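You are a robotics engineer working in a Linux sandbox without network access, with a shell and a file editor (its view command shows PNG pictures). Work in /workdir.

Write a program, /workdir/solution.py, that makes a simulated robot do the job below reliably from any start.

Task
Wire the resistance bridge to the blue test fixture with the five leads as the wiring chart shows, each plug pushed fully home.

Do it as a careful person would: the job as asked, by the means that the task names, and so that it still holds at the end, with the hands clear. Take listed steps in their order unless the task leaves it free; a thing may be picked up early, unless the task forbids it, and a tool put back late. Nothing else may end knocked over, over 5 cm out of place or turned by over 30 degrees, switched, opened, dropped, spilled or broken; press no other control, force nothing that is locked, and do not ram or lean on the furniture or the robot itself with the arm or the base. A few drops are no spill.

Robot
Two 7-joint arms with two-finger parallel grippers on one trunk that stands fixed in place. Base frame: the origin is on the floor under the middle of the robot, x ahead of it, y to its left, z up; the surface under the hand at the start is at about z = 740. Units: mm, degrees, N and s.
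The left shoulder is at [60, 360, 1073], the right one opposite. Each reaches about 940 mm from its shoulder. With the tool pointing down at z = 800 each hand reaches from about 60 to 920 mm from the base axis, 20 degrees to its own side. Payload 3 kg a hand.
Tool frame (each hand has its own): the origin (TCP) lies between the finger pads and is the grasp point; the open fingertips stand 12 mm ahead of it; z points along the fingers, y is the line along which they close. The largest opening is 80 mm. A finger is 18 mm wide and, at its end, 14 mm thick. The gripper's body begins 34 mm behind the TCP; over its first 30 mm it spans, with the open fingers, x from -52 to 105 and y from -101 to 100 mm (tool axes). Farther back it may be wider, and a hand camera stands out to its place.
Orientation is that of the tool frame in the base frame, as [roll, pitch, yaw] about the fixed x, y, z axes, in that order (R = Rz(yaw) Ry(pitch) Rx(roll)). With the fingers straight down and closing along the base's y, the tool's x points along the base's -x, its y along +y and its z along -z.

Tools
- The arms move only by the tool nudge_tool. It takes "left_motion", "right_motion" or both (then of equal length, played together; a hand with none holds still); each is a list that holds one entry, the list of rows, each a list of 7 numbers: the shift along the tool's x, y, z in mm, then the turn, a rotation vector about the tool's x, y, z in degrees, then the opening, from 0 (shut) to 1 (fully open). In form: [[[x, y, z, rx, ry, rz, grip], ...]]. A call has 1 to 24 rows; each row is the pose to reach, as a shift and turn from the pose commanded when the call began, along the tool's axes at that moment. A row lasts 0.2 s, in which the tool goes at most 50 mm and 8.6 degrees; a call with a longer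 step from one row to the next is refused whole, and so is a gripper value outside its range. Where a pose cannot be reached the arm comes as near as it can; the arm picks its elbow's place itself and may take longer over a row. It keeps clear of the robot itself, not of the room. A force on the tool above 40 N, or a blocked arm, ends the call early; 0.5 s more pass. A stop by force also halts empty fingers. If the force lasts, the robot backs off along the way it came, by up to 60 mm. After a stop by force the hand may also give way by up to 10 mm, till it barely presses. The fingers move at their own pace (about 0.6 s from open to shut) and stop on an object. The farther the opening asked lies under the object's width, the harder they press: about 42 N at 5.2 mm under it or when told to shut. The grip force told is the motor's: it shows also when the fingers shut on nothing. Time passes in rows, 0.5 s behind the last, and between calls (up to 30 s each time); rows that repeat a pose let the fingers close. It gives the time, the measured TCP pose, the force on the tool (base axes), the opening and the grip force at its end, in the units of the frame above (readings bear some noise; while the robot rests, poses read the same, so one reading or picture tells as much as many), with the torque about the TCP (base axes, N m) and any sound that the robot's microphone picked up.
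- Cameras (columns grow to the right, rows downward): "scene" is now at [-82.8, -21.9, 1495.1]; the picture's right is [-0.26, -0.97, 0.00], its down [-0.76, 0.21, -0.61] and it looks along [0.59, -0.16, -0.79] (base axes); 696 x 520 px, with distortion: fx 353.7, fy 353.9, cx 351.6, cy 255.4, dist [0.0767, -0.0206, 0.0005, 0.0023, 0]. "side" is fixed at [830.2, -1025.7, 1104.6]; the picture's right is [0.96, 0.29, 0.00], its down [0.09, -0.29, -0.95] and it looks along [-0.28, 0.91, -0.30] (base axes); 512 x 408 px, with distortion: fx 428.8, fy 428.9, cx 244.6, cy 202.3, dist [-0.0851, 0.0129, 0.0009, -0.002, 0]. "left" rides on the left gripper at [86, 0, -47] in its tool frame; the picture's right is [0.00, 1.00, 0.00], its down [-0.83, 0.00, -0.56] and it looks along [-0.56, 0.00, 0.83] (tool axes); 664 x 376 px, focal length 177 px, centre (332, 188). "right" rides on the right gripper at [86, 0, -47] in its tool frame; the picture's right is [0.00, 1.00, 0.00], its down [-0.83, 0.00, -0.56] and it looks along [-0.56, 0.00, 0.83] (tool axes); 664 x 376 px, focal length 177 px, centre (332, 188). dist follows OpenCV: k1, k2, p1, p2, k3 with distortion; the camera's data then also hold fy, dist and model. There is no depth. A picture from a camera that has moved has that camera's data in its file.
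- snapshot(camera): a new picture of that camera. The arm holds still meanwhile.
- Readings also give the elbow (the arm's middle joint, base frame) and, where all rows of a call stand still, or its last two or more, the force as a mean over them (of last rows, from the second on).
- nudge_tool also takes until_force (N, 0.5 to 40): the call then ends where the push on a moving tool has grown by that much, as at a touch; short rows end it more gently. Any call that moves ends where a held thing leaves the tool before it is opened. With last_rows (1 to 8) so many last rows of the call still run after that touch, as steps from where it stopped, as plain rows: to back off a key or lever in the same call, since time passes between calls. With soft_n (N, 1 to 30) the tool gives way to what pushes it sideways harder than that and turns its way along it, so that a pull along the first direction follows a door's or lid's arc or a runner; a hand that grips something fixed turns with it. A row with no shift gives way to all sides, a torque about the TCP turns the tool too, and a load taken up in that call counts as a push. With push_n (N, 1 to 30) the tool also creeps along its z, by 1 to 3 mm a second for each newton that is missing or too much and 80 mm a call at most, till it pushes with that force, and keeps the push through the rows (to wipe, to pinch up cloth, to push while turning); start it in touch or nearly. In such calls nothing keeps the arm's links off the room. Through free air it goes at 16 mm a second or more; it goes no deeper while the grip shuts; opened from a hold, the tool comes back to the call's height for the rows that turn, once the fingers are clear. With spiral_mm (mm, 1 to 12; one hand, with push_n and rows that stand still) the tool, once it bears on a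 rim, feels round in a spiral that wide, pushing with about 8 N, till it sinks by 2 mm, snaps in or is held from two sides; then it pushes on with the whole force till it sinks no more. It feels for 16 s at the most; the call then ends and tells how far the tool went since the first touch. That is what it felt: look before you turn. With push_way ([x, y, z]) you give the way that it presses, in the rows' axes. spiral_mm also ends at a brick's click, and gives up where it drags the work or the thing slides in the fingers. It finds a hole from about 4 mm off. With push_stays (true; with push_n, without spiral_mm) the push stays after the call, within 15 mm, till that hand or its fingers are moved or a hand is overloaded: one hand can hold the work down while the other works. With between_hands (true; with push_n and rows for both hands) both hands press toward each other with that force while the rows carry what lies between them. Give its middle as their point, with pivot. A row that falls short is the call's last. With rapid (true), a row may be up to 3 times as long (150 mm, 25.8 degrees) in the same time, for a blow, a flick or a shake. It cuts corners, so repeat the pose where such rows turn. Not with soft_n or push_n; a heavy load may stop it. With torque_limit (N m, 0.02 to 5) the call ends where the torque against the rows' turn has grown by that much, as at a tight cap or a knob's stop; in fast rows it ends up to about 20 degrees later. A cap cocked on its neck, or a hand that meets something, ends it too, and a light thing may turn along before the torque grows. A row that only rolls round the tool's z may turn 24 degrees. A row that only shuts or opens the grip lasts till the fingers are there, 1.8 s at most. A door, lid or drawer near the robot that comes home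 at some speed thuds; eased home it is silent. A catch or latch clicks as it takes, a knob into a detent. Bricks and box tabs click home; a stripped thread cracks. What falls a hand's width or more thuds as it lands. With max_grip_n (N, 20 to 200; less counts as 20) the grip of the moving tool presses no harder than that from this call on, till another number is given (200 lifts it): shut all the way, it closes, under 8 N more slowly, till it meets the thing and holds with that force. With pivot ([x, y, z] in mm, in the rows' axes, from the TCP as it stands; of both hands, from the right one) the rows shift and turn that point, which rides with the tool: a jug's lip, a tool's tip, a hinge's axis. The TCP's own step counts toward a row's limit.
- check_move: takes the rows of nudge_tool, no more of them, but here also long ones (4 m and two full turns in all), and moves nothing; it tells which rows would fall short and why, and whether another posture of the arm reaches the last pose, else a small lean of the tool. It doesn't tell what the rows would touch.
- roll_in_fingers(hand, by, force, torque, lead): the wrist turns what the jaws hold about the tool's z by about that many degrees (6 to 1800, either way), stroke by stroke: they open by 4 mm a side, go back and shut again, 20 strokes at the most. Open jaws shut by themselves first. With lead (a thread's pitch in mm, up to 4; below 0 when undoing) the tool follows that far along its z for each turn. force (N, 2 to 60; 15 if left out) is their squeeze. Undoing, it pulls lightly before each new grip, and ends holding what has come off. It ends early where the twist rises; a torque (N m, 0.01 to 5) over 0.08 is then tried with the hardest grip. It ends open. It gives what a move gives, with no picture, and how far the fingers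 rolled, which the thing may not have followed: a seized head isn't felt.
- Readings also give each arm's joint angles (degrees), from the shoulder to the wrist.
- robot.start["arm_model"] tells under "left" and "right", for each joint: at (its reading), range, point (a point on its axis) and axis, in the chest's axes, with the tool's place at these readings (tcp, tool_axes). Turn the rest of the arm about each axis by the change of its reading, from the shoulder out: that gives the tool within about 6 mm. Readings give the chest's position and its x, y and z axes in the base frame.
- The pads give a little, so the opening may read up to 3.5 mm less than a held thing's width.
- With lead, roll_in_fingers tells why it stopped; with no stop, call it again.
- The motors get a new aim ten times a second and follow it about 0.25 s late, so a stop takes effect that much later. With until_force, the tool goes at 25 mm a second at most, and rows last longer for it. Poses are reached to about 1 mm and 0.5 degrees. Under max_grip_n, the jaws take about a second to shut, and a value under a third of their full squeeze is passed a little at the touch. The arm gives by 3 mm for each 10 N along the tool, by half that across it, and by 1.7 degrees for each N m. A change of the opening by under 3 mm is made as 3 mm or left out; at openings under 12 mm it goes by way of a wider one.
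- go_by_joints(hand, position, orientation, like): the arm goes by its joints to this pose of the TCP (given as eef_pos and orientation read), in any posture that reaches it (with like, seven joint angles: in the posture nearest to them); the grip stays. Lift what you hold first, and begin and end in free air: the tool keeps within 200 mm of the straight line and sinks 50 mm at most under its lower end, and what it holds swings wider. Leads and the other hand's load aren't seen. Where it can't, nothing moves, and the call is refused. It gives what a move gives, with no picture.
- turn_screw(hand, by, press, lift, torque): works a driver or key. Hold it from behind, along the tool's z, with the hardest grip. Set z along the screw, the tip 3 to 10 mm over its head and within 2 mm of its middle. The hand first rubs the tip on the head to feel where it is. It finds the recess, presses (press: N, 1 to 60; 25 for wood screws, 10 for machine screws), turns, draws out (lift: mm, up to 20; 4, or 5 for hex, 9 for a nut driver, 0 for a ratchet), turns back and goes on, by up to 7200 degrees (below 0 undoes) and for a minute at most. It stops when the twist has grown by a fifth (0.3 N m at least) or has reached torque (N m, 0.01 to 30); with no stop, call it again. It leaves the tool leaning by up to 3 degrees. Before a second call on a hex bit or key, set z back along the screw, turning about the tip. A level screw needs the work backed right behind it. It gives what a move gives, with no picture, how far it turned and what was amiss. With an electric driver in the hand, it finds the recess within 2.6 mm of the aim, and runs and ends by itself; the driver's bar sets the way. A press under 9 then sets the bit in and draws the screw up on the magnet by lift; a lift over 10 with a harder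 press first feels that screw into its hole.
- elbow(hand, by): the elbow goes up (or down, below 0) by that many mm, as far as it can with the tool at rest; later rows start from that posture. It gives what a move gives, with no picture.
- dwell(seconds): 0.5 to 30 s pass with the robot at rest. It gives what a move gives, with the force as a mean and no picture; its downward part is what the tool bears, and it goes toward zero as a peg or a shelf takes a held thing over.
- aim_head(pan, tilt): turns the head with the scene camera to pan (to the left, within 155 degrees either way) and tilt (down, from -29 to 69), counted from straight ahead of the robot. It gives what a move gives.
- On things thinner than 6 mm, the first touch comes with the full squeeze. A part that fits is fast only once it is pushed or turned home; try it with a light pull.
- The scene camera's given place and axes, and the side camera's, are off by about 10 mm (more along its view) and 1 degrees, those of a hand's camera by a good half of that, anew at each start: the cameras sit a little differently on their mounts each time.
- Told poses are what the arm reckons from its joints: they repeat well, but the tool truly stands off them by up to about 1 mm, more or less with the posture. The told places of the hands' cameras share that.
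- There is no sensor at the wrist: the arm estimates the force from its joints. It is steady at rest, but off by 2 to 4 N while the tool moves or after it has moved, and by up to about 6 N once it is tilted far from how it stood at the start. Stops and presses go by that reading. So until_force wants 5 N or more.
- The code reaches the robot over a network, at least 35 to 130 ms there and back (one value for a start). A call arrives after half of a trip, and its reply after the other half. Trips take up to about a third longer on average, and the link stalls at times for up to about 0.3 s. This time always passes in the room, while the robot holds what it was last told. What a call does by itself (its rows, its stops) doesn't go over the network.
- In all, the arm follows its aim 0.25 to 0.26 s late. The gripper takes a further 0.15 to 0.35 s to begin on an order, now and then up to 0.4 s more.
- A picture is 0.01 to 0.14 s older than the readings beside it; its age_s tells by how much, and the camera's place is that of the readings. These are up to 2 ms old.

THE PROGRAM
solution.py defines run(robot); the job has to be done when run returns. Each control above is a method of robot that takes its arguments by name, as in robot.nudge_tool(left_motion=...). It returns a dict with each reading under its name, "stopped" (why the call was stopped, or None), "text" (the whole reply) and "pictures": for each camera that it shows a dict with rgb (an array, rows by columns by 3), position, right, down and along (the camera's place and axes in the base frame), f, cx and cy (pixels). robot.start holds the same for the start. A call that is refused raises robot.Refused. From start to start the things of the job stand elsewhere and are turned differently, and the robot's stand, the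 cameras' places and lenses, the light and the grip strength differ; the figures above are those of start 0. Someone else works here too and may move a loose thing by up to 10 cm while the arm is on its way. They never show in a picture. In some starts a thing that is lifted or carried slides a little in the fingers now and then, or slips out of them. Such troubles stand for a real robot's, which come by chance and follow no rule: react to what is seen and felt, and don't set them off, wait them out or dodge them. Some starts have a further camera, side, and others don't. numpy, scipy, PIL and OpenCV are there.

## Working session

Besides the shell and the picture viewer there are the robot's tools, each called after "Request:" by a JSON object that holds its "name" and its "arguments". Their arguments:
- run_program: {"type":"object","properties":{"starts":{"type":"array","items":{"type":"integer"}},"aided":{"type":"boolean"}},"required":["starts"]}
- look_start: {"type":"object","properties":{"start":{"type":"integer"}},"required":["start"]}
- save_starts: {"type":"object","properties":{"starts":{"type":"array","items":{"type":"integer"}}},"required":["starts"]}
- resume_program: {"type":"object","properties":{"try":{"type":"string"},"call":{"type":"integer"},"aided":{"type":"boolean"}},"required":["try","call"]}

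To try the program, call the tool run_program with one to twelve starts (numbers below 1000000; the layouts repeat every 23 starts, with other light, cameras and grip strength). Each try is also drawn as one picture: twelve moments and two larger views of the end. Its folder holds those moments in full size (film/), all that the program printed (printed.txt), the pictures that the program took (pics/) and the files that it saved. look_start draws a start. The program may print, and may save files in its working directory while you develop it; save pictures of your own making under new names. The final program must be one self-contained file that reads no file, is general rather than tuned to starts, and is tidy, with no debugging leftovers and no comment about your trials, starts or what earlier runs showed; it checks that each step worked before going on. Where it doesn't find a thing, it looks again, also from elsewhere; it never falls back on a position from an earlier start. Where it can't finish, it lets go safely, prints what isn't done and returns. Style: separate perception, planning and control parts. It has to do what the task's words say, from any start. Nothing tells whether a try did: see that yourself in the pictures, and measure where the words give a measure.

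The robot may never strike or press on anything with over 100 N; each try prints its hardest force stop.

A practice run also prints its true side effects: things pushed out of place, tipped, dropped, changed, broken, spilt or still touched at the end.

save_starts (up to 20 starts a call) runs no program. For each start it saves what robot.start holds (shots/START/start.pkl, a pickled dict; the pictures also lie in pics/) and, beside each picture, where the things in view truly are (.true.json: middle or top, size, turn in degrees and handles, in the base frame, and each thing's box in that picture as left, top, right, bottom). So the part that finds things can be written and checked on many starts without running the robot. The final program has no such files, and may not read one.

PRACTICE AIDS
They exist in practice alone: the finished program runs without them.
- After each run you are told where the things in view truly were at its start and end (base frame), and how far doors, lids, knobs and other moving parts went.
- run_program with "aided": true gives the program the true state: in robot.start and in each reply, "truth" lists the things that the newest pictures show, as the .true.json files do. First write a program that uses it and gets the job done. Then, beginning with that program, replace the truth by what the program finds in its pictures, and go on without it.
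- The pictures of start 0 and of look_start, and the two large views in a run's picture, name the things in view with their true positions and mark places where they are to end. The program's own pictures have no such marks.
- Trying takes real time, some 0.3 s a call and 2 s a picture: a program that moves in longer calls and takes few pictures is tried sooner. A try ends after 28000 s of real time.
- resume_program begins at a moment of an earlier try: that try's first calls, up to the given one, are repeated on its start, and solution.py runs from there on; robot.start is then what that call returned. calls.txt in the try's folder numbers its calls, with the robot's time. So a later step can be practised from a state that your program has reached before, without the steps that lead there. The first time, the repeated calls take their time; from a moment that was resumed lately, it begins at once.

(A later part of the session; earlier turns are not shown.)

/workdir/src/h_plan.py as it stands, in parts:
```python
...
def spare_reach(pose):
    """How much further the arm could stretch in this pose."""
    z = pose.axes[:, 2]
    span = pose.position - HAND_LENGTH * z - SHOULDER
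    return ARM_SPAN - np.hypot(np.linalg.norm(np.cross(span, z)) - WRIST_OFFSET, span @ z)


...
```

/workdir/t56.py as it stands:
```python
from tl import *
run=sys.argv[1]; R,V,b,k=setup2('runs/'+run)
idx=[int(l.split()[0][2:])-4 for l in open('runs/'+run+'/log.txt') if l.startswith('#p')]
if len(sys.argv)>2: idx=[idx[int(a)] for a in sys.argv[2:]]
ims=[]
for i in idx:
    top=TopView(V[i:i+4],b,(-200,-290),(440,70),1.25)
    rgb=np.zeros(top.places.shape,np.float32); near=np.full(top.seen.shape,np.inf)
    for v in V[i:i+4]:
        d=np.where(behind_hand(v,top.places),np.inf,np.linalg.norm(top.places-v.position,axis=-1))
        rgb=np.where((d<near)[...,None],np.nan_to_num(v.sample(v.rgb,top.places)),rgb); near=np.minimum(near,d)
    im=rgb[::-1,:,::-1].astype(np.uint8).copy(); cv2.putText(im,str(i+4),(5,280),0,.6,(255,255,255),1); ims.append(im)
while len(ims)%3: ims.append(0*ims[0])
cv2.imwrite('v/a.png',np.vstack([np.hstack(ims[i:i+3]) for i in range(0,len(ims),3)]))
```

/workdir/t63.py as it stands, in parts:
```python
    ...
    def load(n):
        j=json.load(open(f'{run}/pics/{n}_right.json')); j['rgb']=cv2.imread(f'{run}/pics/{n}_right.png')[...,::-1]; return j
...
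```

Request:
{"name": "run_program", "arguments": {"starts": [201,247,235,242,238]}}

```text
start 201: the program ran to its end; ended at 2312 s after 1378 calls; force stops 1, the hardest at 40 N; side effects: none; picture: runs/035_start201/film.png
truly, at the start (base frame, mm): blue test lead middle [590.0, -299.0, 744.0]; blue banana plug middle [402.0, -142.0, 746.0], turned 29.0 degrees; blue banana plug middle [799.0, -436.0, 746.0], turned 43.0 degrees; red test lead middle [556.0, -251.0, 742.0]; red banana plug middle [379.0, -65.0, 746.0], turned 41.0 degrees; red banana plug middle [726.0, -442.0, 746.0], turned 43.0 degrees; black test lead middle [563.0, -191.0, 742.0]; black banana plug middle [381.0, -9.0, 746.0], turned 45.0 degrees; black banana plug middle [745.0, -371.0, 746.0], turned 46.0 degrees; yellow test lead middle [582.0, -147.0, 742.0]; yellow banana plug middle [391.0, 25.0, 746.0], turned 48.0 degrees; yellow banana plug middle [772.0, -318.0, 746.0], turned 48.0 degrees; green test lead middle [662.0, -71.0, 742.0]; green banana plug middle [509.0, 135.0, 747.0], turned 37.0 degrees; green banana plug middle [814.0, -277.0, 746.0], turned 37.0 degrees; resistance bridge middle [643.0, 47.0, 792.0], turned -45.0 degrees
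truly, at the end (base frame, mm): blue test lead middle [629.0, -224.0, 758.0]; blue banana plug middle [661.0, -94.0, 780.0], turned 1.0 degrees; blue banana plug middle [777.0, -195.0, 780.0], turned 135.0 degrees; red test lead middle [593.0, -249.0, 754.0]; red banana plug middle [535.0, -97.0, 780.0], turned 1.0 degrees; red banana plug middle [746.0, -165.0, 780.0], turned 135.0 degrees; black test lead middle [664.0, -247.0, 762.0]; black banana plug middle [701.0, -94.0, 780.0], turned -5.0 degrees; black banana plug middle [806.0, -224.0, 780.0], turned 135.0 degrees; yellow test lead middle [574.0, -219.0, 768.0]; yellow banana plug middle [577.0, -96.0, 780.0], turned 0.0 degrees; yellow banana plug middle [717.0, -135.0, 780.0], turned 135.0 degrees; green test lead middle [557.0, -145.0, 759.0]; green banana plug middle [619.0, -96.0, 780.0], turned -179.0 degrees; green banana plug middle [642.0, -292.0, 757.0], turned -128.0 degrees; resistance bridge middle [617.0, -8.0, 792.0], turned 1.0 degrees
Setback with the green lead to socket 5 of the fixture: the lead is caught
Setback with the green lead to socket 3 of the bridge: the lead is caught, or has slipped
Setback with the green lead to socket 3 of the bridge: there is no way to take it just now
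Setback with the green lead to socket 3 of the bridge: there is no way to take it just now
Setback with the green lead to socket 3 of the bridge: there is no way to take it just now
Setback with the green lead to socket 3 of the bridge: there is no way to take it just now
Setback with the green lead to socket 3 of the bridge: the lead is caught, or has slipped
Setback with the green lead to socket 3 of the bridge: there is no way to take it just now
Setback with the red lead to socket 1 of the bridge: the pin didn't find the socket
Setback with the green lead to socket 3 of the bridge: the way down is blocked
Setback with the green lead to socket 5 of the fixture: the lead is caught
Setback with the green lead to socket 5 of the fixture: the lead is caught, or has slipped
Setback with the green lead to socket 5 of the fixture: the lead is caught
Setback with the green lead to socket 5 of the fixture: the lead is caught
Setback with the green lead to socket 5 of the fixture: the lead is caught, or has slipped
Setback with the green lead to socket 5 of the fixture: the lead is caught
Setback with the green lead to socket 5 of the fixture: the lead is caught
Setback with the green lead to socket 5 of the fixture: the lead is caught
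Setback with the green lead to socket 5 of the fixture: the lead is caught
Setback with the green lead to socket 5 of the fixture: the lead is caught, or has slipped
Setback with the green lead to socket 5 of the fixture: the lead is caught, or has slipped
Not done: the green lead to socket 5 of the fixture

start 247: the program ran to its end; ended at 3142 s after 1882 calls; force stops 2, the hardest at 43 N; side effects: none; picture: runs/035_start247/film.png
truly, at the start (base frame, mm): blue test lead middle [590.0, -299.0, 744.0]; blue banana plug middle [402.0, -142.0, 746.0], turned 29.0 degrees; blue banana plug middle [799.0, -436.0, 746.0], turned 43.0 degrees; red test lead middle [556.0, -251.0, 742.0]; red banana plug middle [379.0, -65.0, 746.0], turned 41.0 degrees; red banana plug middle [726.0, -442.0, 746.0], turned 43.0 degrees; black test lead middle [563.0, -191.0, 742.0]; black banana plug middle [381.0, -9.0, 746.0], turned 45.0 degrees; black banana plug middle [745.0, -371.0, 746.0], turned 46.0 degrees; yellow test lead middle [582.0, -147.0, 742.0]; yellow banana plug middle [391.0, 25.0, 746.0], turned 48.0 degrees; yellow banana plug middle [772.0, -318.0, 746.0], turned 48.0 degrees; green test lead middle [662.0, -71.0, 742.0]; green banana plug middle [509.0, 135.0, 747.0], turned 37.0 degrees; green banana plug middle [814.0, -277.0, 746.0], turned 37.0 degrees; resistance bridge middle [643.0, 47.0, 792.0], turned -45.0 degrees
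truly, at the end (base frame, mm): blue test lead middle [661.0, -250.0, 762.0]; blue banana plug middle [666.0, -79.0, 783.0], turned -3.0 degrees; blue banana plug middle [775.0, -193.0, 780.0], turned 135.0 degrees; red test lead middle [586.0, -232.0, 762.0]; red banana plug middle [540.0, -73.0, 783.0], turned -4.0 degrees; red banana plug middle [747.0, -162.0, 780.0], turned 134.0 degrees; black test lead middle [672.0, -251.0, 761.0]; black banana plug middle [706.0, -82.0, 783.0], turned -10.0 degrees; black banana plug middle [805.0, -223.0, 780.0], turned 134.0 degrees; yellow test lead middle [599.0, -224.0, 762.0]; yellow banana plug middle [582.0, -74.0, 783.0], turned -4.0 degrees; yellow banana plug middle [718.0, -132.0, 780.0], turned 134.0 degrees; green test lead middle [607.0, -163.0, 745.0]; green banana plug middle [525.0, -84.0, 752.0], turned 55.0 degrees; green banana plug middle [694.0, -372.0, 748.0], turned -167.0 degrees; resistance bridge middle [630.0, 10.0, 794.0], turned -4.0 degrees
et 5 of the bridge: the pin didn't find the socket
Setback with the green lead to socket 3 of the bridge: the lead is caught, or has slipped
Setback with the green lead to socket 3 of the bridge: the lead is caught, or has slipped
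Setback with the green lead to socket 3 of the bridge: the lead is caught, or has slipped
Setback with the red lead to socket 2 of the fixture: no single plug is between the fingers
Setback with the red lead to socket 2 of the fixture: no single plug is between the fingers
Setback with the green lead to socket 3 of the bridge: there is no way to take it just now
Setback with the green lead to socket 3 of the bridge: there is no way to take it just now
Setback with the green lead to socket 3 of the bridge: there is no way to take it just now
Setback with the green lead to socket 3 of the bridge: there is no way to take it just now
Setback with the green lead to socket 3 of the bridge: there is no way to take it just now
Setback with the green lead to socket 3 of the bridge: there is no way to take it just now
Setback with the green lead to socket 3 of the bridge: there is no way to take it just now
Setback with the black lead to socket 4 of the fixture: no single plug is between the fingers
Setback with the green lead to socket 3 of the bridge: there is no way to take it just now
Setback with the green lead to socket 3 of the bridge: the way down is blocked
Setback with the green lead to socket 5 of the fixture: the lead is caught
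Setback with the green lead to socket 5 of the fixture: the lead is caught
Setback with the green lead to socket 5 of the fixture: the lead is caught
Setback with the green lead to socket 3 of the bridge: there is no way to take it just now
Setback with the green lead to socket 5 of the fixture: the lead is caught
Setback with the green lead to socket 5 of the fixture: the lead is caught
Setback with the green lead to socket 5 of the fixture: the lead is caught
Setback with the green lead to socket 5 of the fixture: the lead is caught
Setback with the green lead to socket 5 of the fixture: the lead is caught
Setback with the green lead to socket 5 of the fixture: the lead is caught
Setback with the green lead to socket 5 of the fixture: the lead is caught
Setback with the green lead to socket 5 of the fixture: the lead is caught
Setback with the green lead to socket 5 of the fixture: the lead is caught
Not done: the green lead to socket 3 of the bridge
Not done: the green lead to socket 5 of the fixture

start 235: the program ran to its end; ended at 1372 s after 877 calls; force stops 0; side effects: none; picture: runs/035_start235/film.png
truly, at the start (base frame, mm): blue test lead middle [585.0, -184.0, 742.0]; blue banana plug middle [397.0, -9.0, 746.0], turned 47.0 degrees; blue banana plug middle [773.0, -358.0, 746.0], turned 47.0 degrees; red test lead middle [631.0, -157.0, 742.0]; red banana plug middle [442.0, 16.0, 746.0], turned 47.0 degrees; red banana plug middle [820.0, -330.0, 746.0], turned 47.0 degrees; black test lead middle [584.0, -72.0, 742.0]; black banana plug middle [400.0, 107.0, 746.0], turned 46.0 degrees; black banana plug middle [767.0, -251.0, 746.0], turned 46.0 degrees; yellow test lead middle [619.0, -27.0, 743.0]; yellow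 banana plug middle [428.0, 143.0, 746.0], turned 47.0 degrees; yellow banana plug middle [831.0, -166.0, 747.0], turned 70.0 degrees; green test lead middle [697.0, -71.0, 742.0]; green banana plug middle [538.0, 130.0, 746.0], turned 38.0 degrees; green banana plug middle [857.0, -272.0, 746.0], turned 42.0 degrees; resistance bridge middle [679.0, 153.0, 792.0], turned -45.0 degrees
truly, at the end (base frame, mm): blue test lead middle [659.0, -126.0, 783.0]; blue banana plug middle [647.0, 61.0, 780.0], turned -45.0 degrees; blue banana plug middle [780.0, -101.0, 780.0], turned 131.0 degrees; red test lead middle [573.0, -42.0, 760.0]; red banana plug middle [558.0, 150.0, 780.0], turned -45.0 degrees; red banana plug middle [752.0, -69.0, 780.0], turned 131.0 degrees; black test lead middle [642.0, -132.0, 757.0]; black banana plug middle [677.0, 32.0, 780.0], turned -45.0 degrees; black banana plug middle [807.0, -133.0, 780.0], turned 131.0 degrees; yellow test lead middle [566.0, -49.0, 756.0]; yellow banana plug middle [587.0, 121.0, 780.0], turned -45.0 degrees; yellow banana plug middle [724.0, -38.0, 780.0], turned 131.0 degrees; green test lead middle [650.0, -106.0, 759.0]; green banana plug middle [617.0, 91.0, 780.0], turned -44.0 degrees; green banana plug middle [834.0, -165.0, 780.0], turned 129.0 degrees; test fixture middle [846.0, -44.0, 785.0], turned -49.0 degrees
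Setback with the yellow lead to socket 1 of the fixture: the lead is caught
Setback with the yellow lead to socket 1 of the fixture: the lead is caught
Setback with the green lead to socket 5 of the fixture: there is no way to take it just now
Setback with the green lead to socket 5 of the fixture: there is no way to take it just now
Setback with the green lead to socket 5 of the fixture: there is no way to take it just now
Setback with the green lead to socket 5 of the fixture: there is no way to take it just now
Setback with the green lead to socket 5 of the fixture: the fingers shut on nothing
Setback with the green lead to socket 5 of the fixture: the fingers shut on nothing
Setback with the green lead to socket 5 of the fixture: the fingers shut on nothing

start 242: the program ran to its end; ended at 1088 s after 686 calls; force stops 0; side effects: none; picture: runs/035_start242/film.png
truly, at the start (base frame, mm): blue test lead middle [516.0, -168.0, 742.0]; blue banana plug middle [333.0, 12.0, 746.0], turned 46.0 degrees; blue banana plug middle [699.0, -348.0, 746.0], turned 46.0 degrees; red test lead middle [524.0, -112.0, 742.0]; red banana plug middle [343.0, 69.0, 746.0], turned 45.0 degrees; red banana plug middle [705.0, -294.0, 746.0], turned 45.0 degrees; black test lead middle [592.0, -125.0, 742.0]; black banana plug middle [414.0, 59.0, 746.0], turned 44.0 degrees; black banana plug middle [771.0, -309.0, 746.0], turned 44.0 degrees; yellow test lead middle [560.0, -54.0, 742.0]; yellow banana plug middle [379.0, 127.0, 746.0], turned 45.0 degrees; yellow banana plug middle [741.0, -236.0, 746.0], turned 45.0 degrees; green test lead middle [637.0, -20.0, 742.0]; green banana plug middle [437.0, 140.0, 746.0], turned 51.0 degrees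; green banana plug middle [837.0, -181.0, 746.0], turned 51.0 degrees; resistance bridge middle [608.0, 153.0, 792.0], turned -45.0 degrees
truly, at the end (base frame, mm): blue test lead middle [561.0, -69.0, 761.0]; blue banana plug middle [588.0, 65.0, 780.0], turned -42.0 degrees; blue banana plug middle [743.0, -60.0, 780.0], turned 135.0 degrees; red test lead middle [531.0, -36.0, 762.0]; red banana plug middle [494.0, 150.0, 780.0], turned -42.0 degrees; red banana plug middle [713.0, -31.0, 780.0], turned 135.0 degrees; black test lead middle [607.0, -123.0, 757.0]; black banana plug middle [618.0, 36.0, 780.0], turned -42.0 degrees; black banana plug middle [772.0, -90.0, 780.0], turned 135.0 degrees; yellow test lead middle [523.0, -41.0, 757.0]; yellow banana plug middle [525.0, 122.0, 780.0], turned -42.0 degrees; yellow banana plug middle [683.0, -1.0, 780.0], turned 135.0 degrees; green test lead middle [605.0, -92.0, 756.0]; green banana plug middle [557.0, 93.0, 780.0], turned -42.0 degrees; green banana plug middle [803.0, -119.0, 780.0], turned 135.0 degrees; resistance bridge middle [615.0, 158.0, 792.0], turned -42.0 degrees
Setback with the green lead to socket 3 of the bridge: the plug didn't go home
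Setback with the blue lead to socket 3 of the fixture: a finger stands on another lead

start 238: the program ran to its end; ended at 1368 s after 874 calls; force stops 0; side effects: none; picture: runs/035_start238/film.png
truly, at the start (base frame, mm): blue test lead middle [588.0, -228.0, 742.0]; blue banana plug middle [402.0, -51.0, 746.0], turned 46.0 degrees; blue banana plug middle [773.0, -406.0, 746.0], turned 46.0 degrees; red test lead middle [590.0, -166.0, 742.0]; red banana plug middle [408.0, 15.0, 746.0], turned 45.0 degrees; red banana plug middle [772.0, -347.0, 746.0], turned 45.0 degrees; black test lead middle [688.0, -233.0, 745.0]; black banana plug middle [514.0, -55.0, 746.0], turned 35.0 degrees; black banana plug middle [905.0, -364.0, 746.0], turned 59.0 degrees; yellow test lead middle [612.0, -143.0, 742.0]; yellow banana plug middle [434.0, 41.0, 746.0], turned 47.0 degrees; yellow banana plug middle [794.0, -322.0, 746.0], turned 54.0 degrees; green test lead middle [678.0, -106.0, 742.0]; green banana plug middle [503.0, 81.0, 746.0], turned 43.0 degrees; green banana plug middle [853.0, -293.0, 746.0], turned 43.0 degrees; resistance bridge middle [679.0, 82.0, 792.0], turned -45.0 degrees
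truly, at the end (base frame, mm): blue test lead middle [636.0, -170.0, 757.0]; blue banana plug middle [649.0, -9.0, 780.0], turned 136.0 degrees; blue banana plug middle [780.0, -170.0, 780.0], turned -44.0 degrees; red test lead middle [574.0, -115.0, 761.0]; red banana plug middle [559.0, 79.0, 780.0], turned -44.0 degrees; red banana plug middle [749.0, -141.0, 780.0], turned 136.0 degrees; black test lead middle [673.0, -207.0, 756.0]; black banana plug middle [678.0, -39.0, 780.0], turned -45.0 degrees; black banana plug middle [810.0, -199.0, 780.0], turned 137.0 degrees; yellow test lead middle [558.0, -115.0, 756.0]; yellow banana plug middle [589.0, 50.0, 780.0], turned -45.0 degrees; yellow banana plug middle [720.0, -111.0, 780.0], turned 136.0 degrees; green test lead middle [648.0, -177.0, 761.0]; green banana plug middle [619.0, 20.0, 780.0], turned -44.0 degrees; green banana plug middle [840.0, -228.0, 780.0], turned 135.0 degrees; test fixture middle [840.0, -107.0, 785.0], turned -44.0 degrees
Setback with the black lead to socket 5 of the bridge: a finger stands on another lead
Setback with the black lead to socket 5 of the bridge: a finger stands on another lead
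Setback with the black lead to socket 5 of the bridge: a finger stands on another lead
Setback with the blue lead to socket 4 of the bridge: the plug didn't go home
Setback with the green lead to socket 3 of the bridge: no single plug is between the fingers
```

```bash
cd /workdir && for s in 201 247; do grep -n -A22 "^unhook" runs/035_start$s/log.txt | grep -v "push\|rock" | cut -c1-150 | head -24; grep STOP runs/035_start$s/log.txt | cut -c1-170 | head -5; echo; done; python t56.py 035_start201 2 3 4 5 6 7 8 9 10
```

```text
63:unhook the green lead to socket 3 of the bridge
64-#p41 c180 the blue lead to socket 4 of the bridge t=284
65-    follow 0 0.89 [-0.1  0.4] 0.0
66-    down [ 0.1 -0.   0. ] [ 1.1 -0.8  0.1] False [-88.4 -68.6 115.8 115.6 110.4  49.6 -79.7]
67-    step [-11.8  35.3   2. ] [-11.7   1.1   3.9] 11.8 None
68-    hangs 42
69-    follow 0 0.81 [0.2 2.2] 0.3
70-rescue before the green lead to socket 3 of the bridge
71-#p49 c209 the green lead to socket 5 of the fixture t=327
72-   plug (array([340.3, -30.5]), -53, '0.91') 
73-   rake 5.0 beh 10 hd -135 lean -38 op 14 [330.4 -11.1] (array([ 330.4, -135. ]), -135)
74-    down [-0.1 -0.4 -0.6] [-0.7  0.3  6. ] False [-135.3  -76.1  125.6   82.5  113.9   54.8   81.6]
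75-    raked [49.  48.2  3.7] [ 1.7 -1.2 -0.2] stopped in row 13 (right hand): the force on the tool changed by as much as was asked; the commanded po
76-   MISHAP the lead is caught
77-    hangs 2
78-    follow 1 0.88 [-0. -0.] 0.0
79-    follow 0 0.85 [ 1.1 -0.4] -0.3
80-#p58 c246 the green lead to socket 3 of the bridge t=385
81-   plug (array([-167.8,   58.8]), 130, '0.90') 
82-   shift 3.6 beh 2 hd -49 lean 26 op 22 [-165.8   58.6] (array([-155.2, -104.1]), -17)
83-    down [-0.2  0.6 -0.4] [2.4 0.4 4. ] False [-78.8 -86.4 111.8  82.1  55.   62.5  82.5]
84-    took 12.0 [-0.7  0.8 -0.5]
85-    shift stopped stopped in row 7 (right hand): the force on the tool changed by as much as was asked; the commanded pose now lies on the row's li
   STOP c905 ['nudge', 'grip', 'take', 'shift'] [-6.7  4.   3.4] stopped in row 1 (right hand): the force on the tool passed its limit at 40 N (the readings are from afte
   STOP c1142 ['nudge', 'grip', 'take', 'insert'] [-0.4  0.8 -0.2] stopped in row 1 (right hand): the arm was blocked (forearm on something outside); the commanded pose i

133:unhook the green lead to socket 3 of the bridge
134-#p70 c349 the blue lead to socket 4 of the bridge t=643
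135-    follow 0 0.88 [0.7 0.9] 0.6
136-    down [0.5 0.1 0.1] [-0.5  0.9  1.5] False [-90.1 -67.2 116.9 114.6 109.   48.9 -80.7]
137-    step [-11.6  35.5   3.5] [-14.2   3.3   9.7] 11.8 None
138-    hangs 0
139-    follow 0 0.84 [0.5 4.4] 1.8
140-rescue before the green lead to socket 3 of the bridge
141-#p78 c380 the green lead to socket 5 of the fixture t=686
142-   plug (array([341. , -31.2]), -53, '0.91') 
143-   rake 4.7 beh 10 hd -134 lean -38 op 14 [331.1 -11.6] (array([ 331.1, -135. ]), -134)
144-    down [-0.1 -0.3 -0.1] [-0.8  0.6  2.9] True [-135.   -75.9  125.5   82.8  114.1   54.5   81.8]
145-    raked [-1.  0.  0.] [3.6 4.2 6. ] None
146-#p83 c407 the green lead to socket 3 of the bridge t=737
147-   plug (array([-167.5,   56.3]), 131, '0.88') 
148-   shift 4.5 beh -5 hd -48 lean 12 op 22 [-172.5   56.6] (array([-153.4, -107.3]), -17)
149-    down [0.5 0.2 0.1] [-0.9  1.  -0.7] True [-79.9 -83.4 112.1  85.4  68.8  64.5  71. ]
150-    took 11.9 [0.5 0.3 0.1]
151-    shift stopped stopped in row 7 (right hand): the force on the tool changed by as much as was asked; the commanded pose now lies on the row's l
152-   MISHAP the lead is caught, or has slipped
153-    hangs 34
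154-    follow 1 0.87 [-0.2  0. ] 0.3
155-    follow 0 0.85 [-11.3   3.6] -5.5
   STOP c73 ['nudge', 'press', 'push_home', 'insert'] [-3.5  0.5  3.5] stopped in row 2 (right hand): the force on the tool passed its limit at 40 N (the readings are fro
   STOP c1163 ['go', 'come_down', 'rake', 'advance'] [-1.   2.3  1.5] stopped in row 14 (right hand): the force on the tool passed its limit at 43 N (the readings are fro
```

View /workdir/v/a.png

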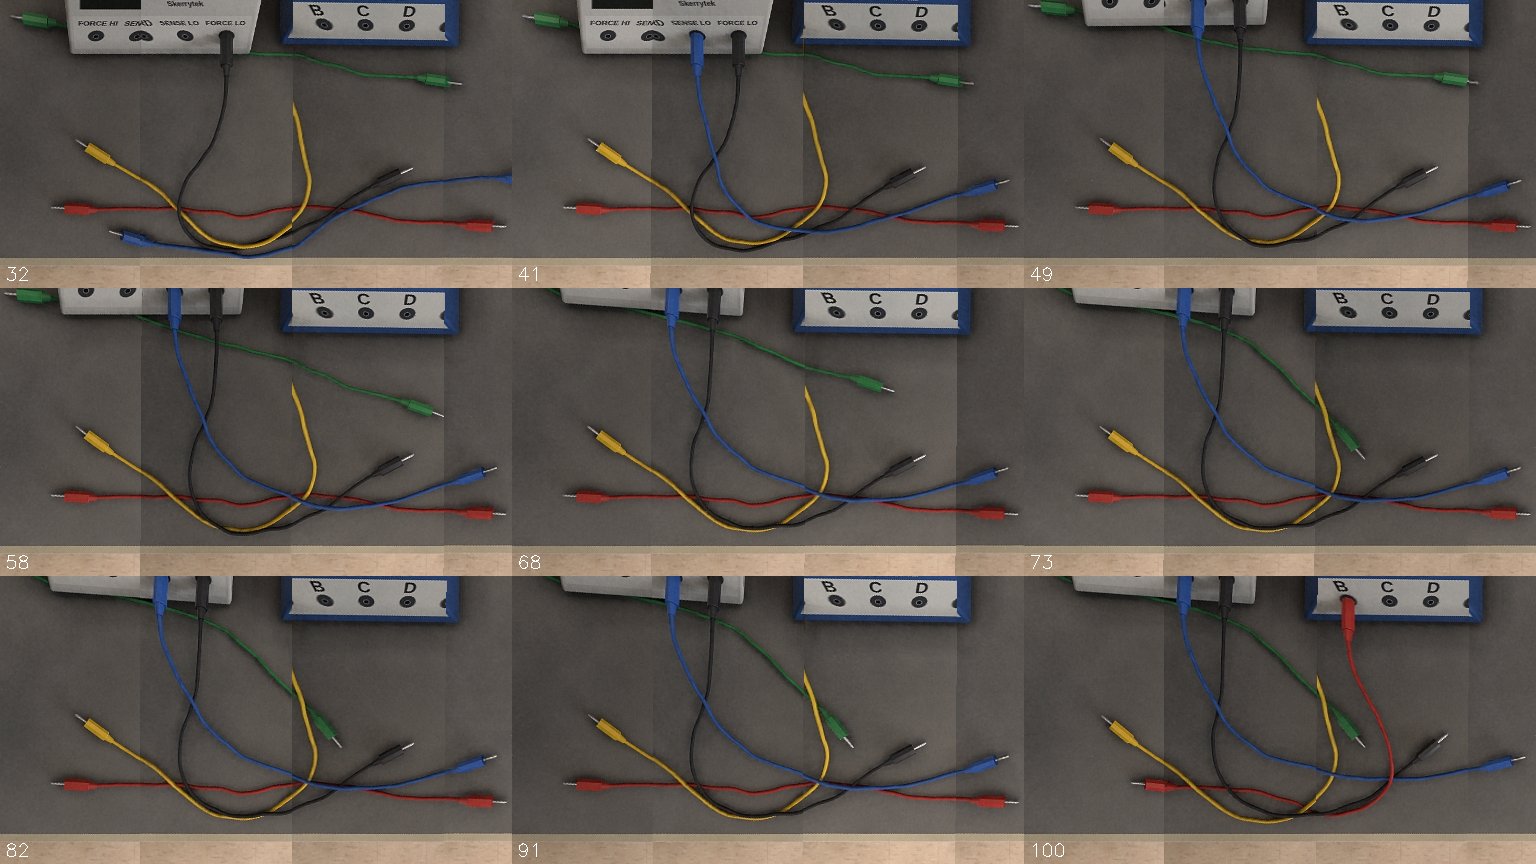

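```bash
cd /workdir && python - <<'E'
import json,numpy as np
T={}
for c in ('scene','right','left','side'):
    try:
        for t in json.load(open(f'shots/17/pics/000_{c}.true.json'))['things']: T[t['name']]=t
    except FileNotFoundError: pass
b=np.array(T['resistance bridge']['centre'])
for n,t in T.items():
    if 'lead' in n or 'plug' in n: continue
    d=np.array(t['centre'])-b
    print(n,np.round([(d[0]-d[1])*.7071,(d[0]+d[1])*.7071,t['centre'][2]-740]),t.get('size'),t.get('yaw'))
E
ls runs/034_start247/film | head -20
```

```text
resistance bridge [ 0.  0. 52.] [225.0, 150.0, 105.0] -45.0
00_0s.png
01_36s.png
02_91s.png
03_135s.png
04_197s.png
05_306s.png
06_423s.png
07_658s.png
08_771s.png
09_902s.png
10_1114s.png
11_1252s.png
```

View /workdir/shots/17/pics/000_scene.png

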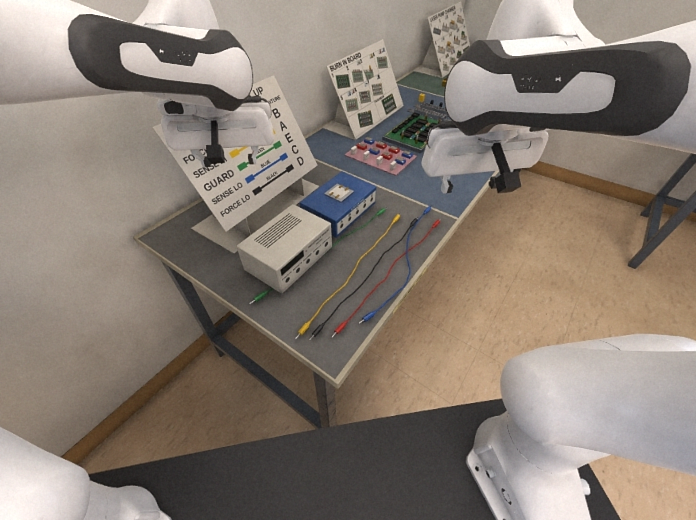

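```bash
cd /workdir && python - <<'E'
import json,numpy as np,cv2
j=json.load(open('shots/17/pics/000_scene.json')); im=cv2.imread('shots/17/pics/000_scene.png')
R=np.array([j['right'],j['down'],j['along']]); K=np.array([[j['f'],0,j['cx']],[0,j['fy'],j['cy']],[0,0,1]])
xs,ys=np.meshgrid(np.arange(-260,640,1.),np.arange(330,-330,-1.))
r=np.array([.7071,-.7071,0]); n=np.array([.7071,.7071,0]); o=np.array([643,47,740.])-75*n
P=o+xs[...,None]*r+ys[...,None]*n
q=cv2.projectPoints(((P-j['position'])@R.T).reshape(-1,3),np.zeros(3),np.zeros(3),K,np.array(j['dist']))[0].reshape(*xs.shape,2).astype(np.float32)
t=cv2.remap(im,q[...,0],q[...,1],cv2.INTER_CUBIC)
for y in (0,150,200): cv2.line(t,(0,330-y),(140,330-y),(255,0,255),1); cv2.putText(t,str(y),(2,326-y),0,.4,(255,0,255))
for x in (440,540): cv2.line(t,(260+x,480),(260+x,640),(255,0,255),1)
cv2.imwrite('v/a.png',t)
E
```

```text
(no output)
```

View /workdir/v/a.png

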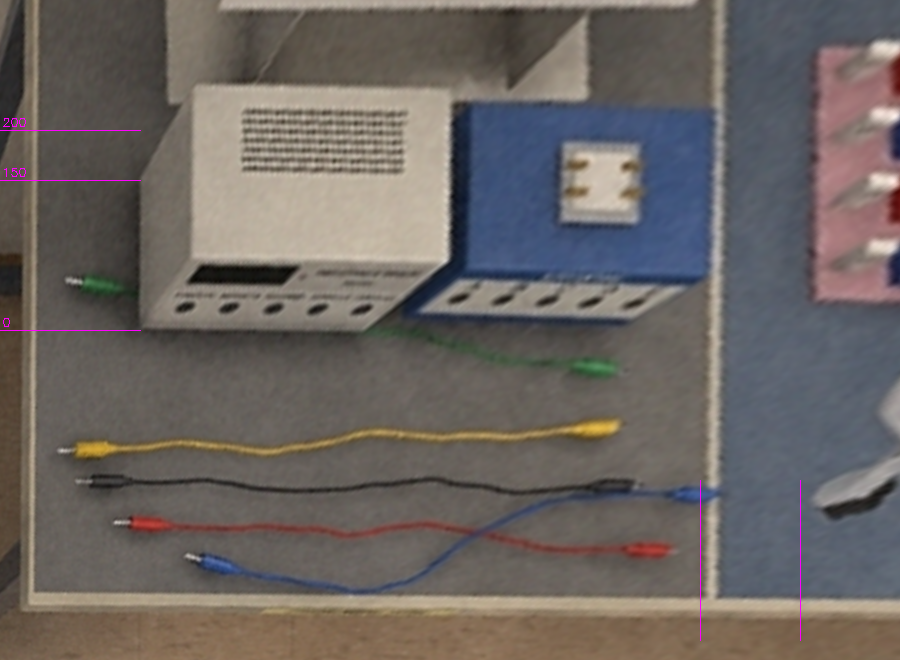

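```bash
cd /workdir && sed -n 1,48p runs/035_start247/log.txt | cut -c1-140; echo ....; grep -A4 "^#p.*green lead to socket 5" runs/035_start235/log.txt | grep -v "^--\|follow\|hangs\|down" | cut -c1-130 | head -40
```

```text
mount [ 0.7  0.2 -0.5] [ 3.7 -2.6 -3.7] [(array([590.5,  -6.8, 780.4]), 45.1), (array([ 782.8, -183.9,  780.4]), 44.2)]
#p12 c29 the black lead to socket 5 of the bridge t=37
   plug (array([-147.2, -149.8]), 135, '0.90') 
   measure 0.90 -> 0.88 dip -5.2 lift -0.2 [-0.1 -0.1]
   insert 0.7 beh 13 hd 135 lean 26 op 20 [-134.2 -149.9] None
    down [0.2 0.6 0. ] [-0.1  1.3  2.4] True [ -80.6  -51.3  122.4  129.9   87.3   66.8 -155.7]
    took 11.6 [-0.1  0.  -0.3]
    follow 0 0.87 [-0.1 -0. ] 0.0
    enter 0.0 [0.4 1.7 0. ] aim 0.0 False
    spiral [3.2 2.9 4.5]  False
    enter 4.0 [0.2 2.9 3.3] aim 0.0 False
    spiral [3.2 3.1 8.2]  False
    enter -4.0 [-0.   3.2 -4. ] aim 0.0 False
    spiral [-1.  11.2 -9.4] it sank and bears a False
      push [11.9 -0.4 -8.7] [3.3 1.  1.3] 11.6 -0.1 -0.2 
      push [12.  -0.4 -8.7] [6.2 2.1 2.9] 11.6 -0.1 -0.1 
      push [12.  -0.3 -8.7] [8.4 1.8 3.2] 11.6 -0.1 -0.2 
      push [11.9 -0.3 -8.7] [12.7  3.3  3.5] 11.6 -0.1 -0.2 
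      push [12.2 -0.4 -9. ] [16.   4.5  3.7] 11.6 0.0 -0.3 
      push [12.4 -0.4 -9.5] [18.7  3.1  2.3] 11.6 0.0 -0.4 
      push [ 14.   -0.1 -10.4] [18.   2.9  0.7] 11.6 0.0 -0.5 
      push [ 14.   -0.1 -10.4] [20.6  3.2  2.3] 11.6 -0.0 -0.5 
      push [ 16.6   0.5 -11.2] [16.5  2.3  1. ] 11.6 -0.2 -0.6 
      push [ 16.6   0.4 -11.2] [19.9  3.1  0.6] 11.6 -0.1 -0.6 
   STOP c73 ['nudge', 'press', 'push_home', 'insert'] [-3.5  0.5  3.5] stopped in row 2 (right hand): the force on the tool passed its limit
   MISHAP the plug didn't go home
    hangs 0
    follow 1 0.88 [ 0.3 -0.4] 0.3
    follow 0 0.89 [1.5 2.6] 1.2
#p19 c91 the black lead to socket 5 of the bridge t=187
    follow 0 0.89 [1.9 2.6] 1.2
#p24 c101 the black lead to socket 5 of the bridge t=198
   plug (array([-159.3, -137.4]), 106, '0.79') 
   measure 0.79 -> 0.79 dip -5.4 lift -1.2 [ 0.1 -0.9]
   insert 2.8 beh 13 hd 75 lean 26 op 31 [-147.2 -144.3] None
    down [ 0.2  0.5 -0.1] [0.4 0.9 2.1] True [ -62.   -58.   118.8  139.   121.1   52.  -109.7]
    took 11.8 [0.2 0.5 0. ]
    follow 0 0.85 [-0.1 -0. ] 0.0
    enter 0.0 [-0.3 -0.9 -0.4] aim 0.0 False
    spiral [-5.2  1.   2.7]  False
    enter 4.0 [-0.3  1.2  4.1] aim 0.0 False
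    spiral [2.2 1.5 9.2]  False
    enter -4.0 [-0.2  1.8 -4.5] aim 0.0 False
    spiral [-4.   3.6 -0.4]  False
   MISHAP the pin didn't find the socket
    hangs 0
    follow 1 0.88 [ 0.2 -0.4] 0.3
    follow 0 0.89 [-0.4  0. ] 0.0
....
#p69 c297 the green lead to socket 5 of the fixture t=487
   plug (array([217.1, -17.5]), -28, '0.61') 
   MISHAP there is no way to take it just now
      SHORT s far as the arm can: row 4 (row 4: the arm is stretched; short by 0.0 mm and 5.0 degrees) [-136.8  -76.3  119.1   29.
#p80 c325 the green lead to socket 5 of the fixture t=528
   plug (array([217.6, -17.4]), -28, '0.66') 
   MISHAP there is no way to take it just now
#p89 c345 the green lead to socket 5 of the fixture t=556
   plug (array([216.7, -17.5]), -28, '0.62') 
   MISHAP there is no way to take it just now
#p98 c366 the green lead to socket 5 of the fixture t=584
   plug (array([218.3, -16.9]), -28, '0.61') 
   MISHAP there is no way to take it just now
      SHORT s far as the arm can: row 4 (row 4: the arm is stretched; short by 1.0 mm and 5.0 degrees) [-137.6  -76.9  118.7   28.
#p163 c657 the green lead to socket 5 of the fixture t=1035
   plug None unseen
   shift 13.3 beh 138 hd 137 lean 0 op 16 [  66.  -215.9] (array([ 147.3, -139.3]), 104)
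    took 0.0 [-0.4  0.3  6.6]
#p174 c690 the green lead to socket 5 of the fixture t=1077
   plug None unseen
   shift 9.4 beh 98 hd 25 lean 0 op 16 [179.9 -95.2] (array([ -27. , -213.2]), -7)
    took 0.0 [0.2 0.1 0.2]
#p185 c719 the green lead to socket 5 of the fixture t=1118
   plug None 
   shift 10.2 beh 118 hd 16 lean 0 op 16 [ 172.4 -115.6] (array([ -43. , -225.1]), -7)
    took 0.0 [ 0.2 -0.2  0. ]
#p196 c749 the green lead to socket 5 of the fixture t=1158
   plug None unseen
   rake 11.0 beh 98 hd 74 lean 26 op 14 [166.  -86.7] (array([ 193.8, -135. ]), 74)
    raked [-0.3  0.9 -0.1] [-2.   2.7  2.2] None
#p203 c774 the green lead to socket 5 of the fixture t=1195
   plug (array([253.3, -63.1]), -1, '0.69') 
   shift 9.1 beh 38 hd 17 lean 20 op 17 [225.6 -89.9] (array([ 261.1, -176. ]), -34)
    took 2.7 [ 0.1 -0.1  0.2]
#p214 c819 the green lead to socket 5 of the fixture t=1280
   plug (array([ 337.2, -158.7]), -40, '0.90') 
   measure 0.90 -> 0.89 dip 1.2 lift 0.5 [0. 0.]
   insert 0.0 beh 10 hd -40 lean 22 op 25 [ 327.3 -159.4] None
```

```bash
cd /workdir && grep "^#p" runs/035_start235/log.txt | awk '{print NR-1,$1,$4,$8,$11}' | tr '\n' ';'; python t56.py 035_start235 8 9 10 11 14 15 16 17 19
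```

```text
0 #p12 black 5 bridge;1 #p21 yellow 1 fixture;2 #p26 yellow 1 fixture;3 #p36 yellow 1 fixture;4 #p46 yellow 1 fixture;5 #p55 green 3 bridge;6 #p60 blue 4 bridge;7 #p69 green 5 fixture;8 #p80 green 5 fixture;9 #p89 green 5 fixture;10 #p98 green 5 fixture;11 #p109 red 2 fixture;12 #p118 green 3 bridge;13 #p127 blue 3 fixture;14 #p136 yellow 2 bridge;15 #p145 black 4 fixture;16 #p154 red 1 bridge;17 #p163 green 5 fixture;18 #p174 green 5 fixture;19 #p185 green 5 fixture;20 #p196 green 5 fixture;21 #p203 green 5 fixture;22 #p214 green 5 fixture;
```

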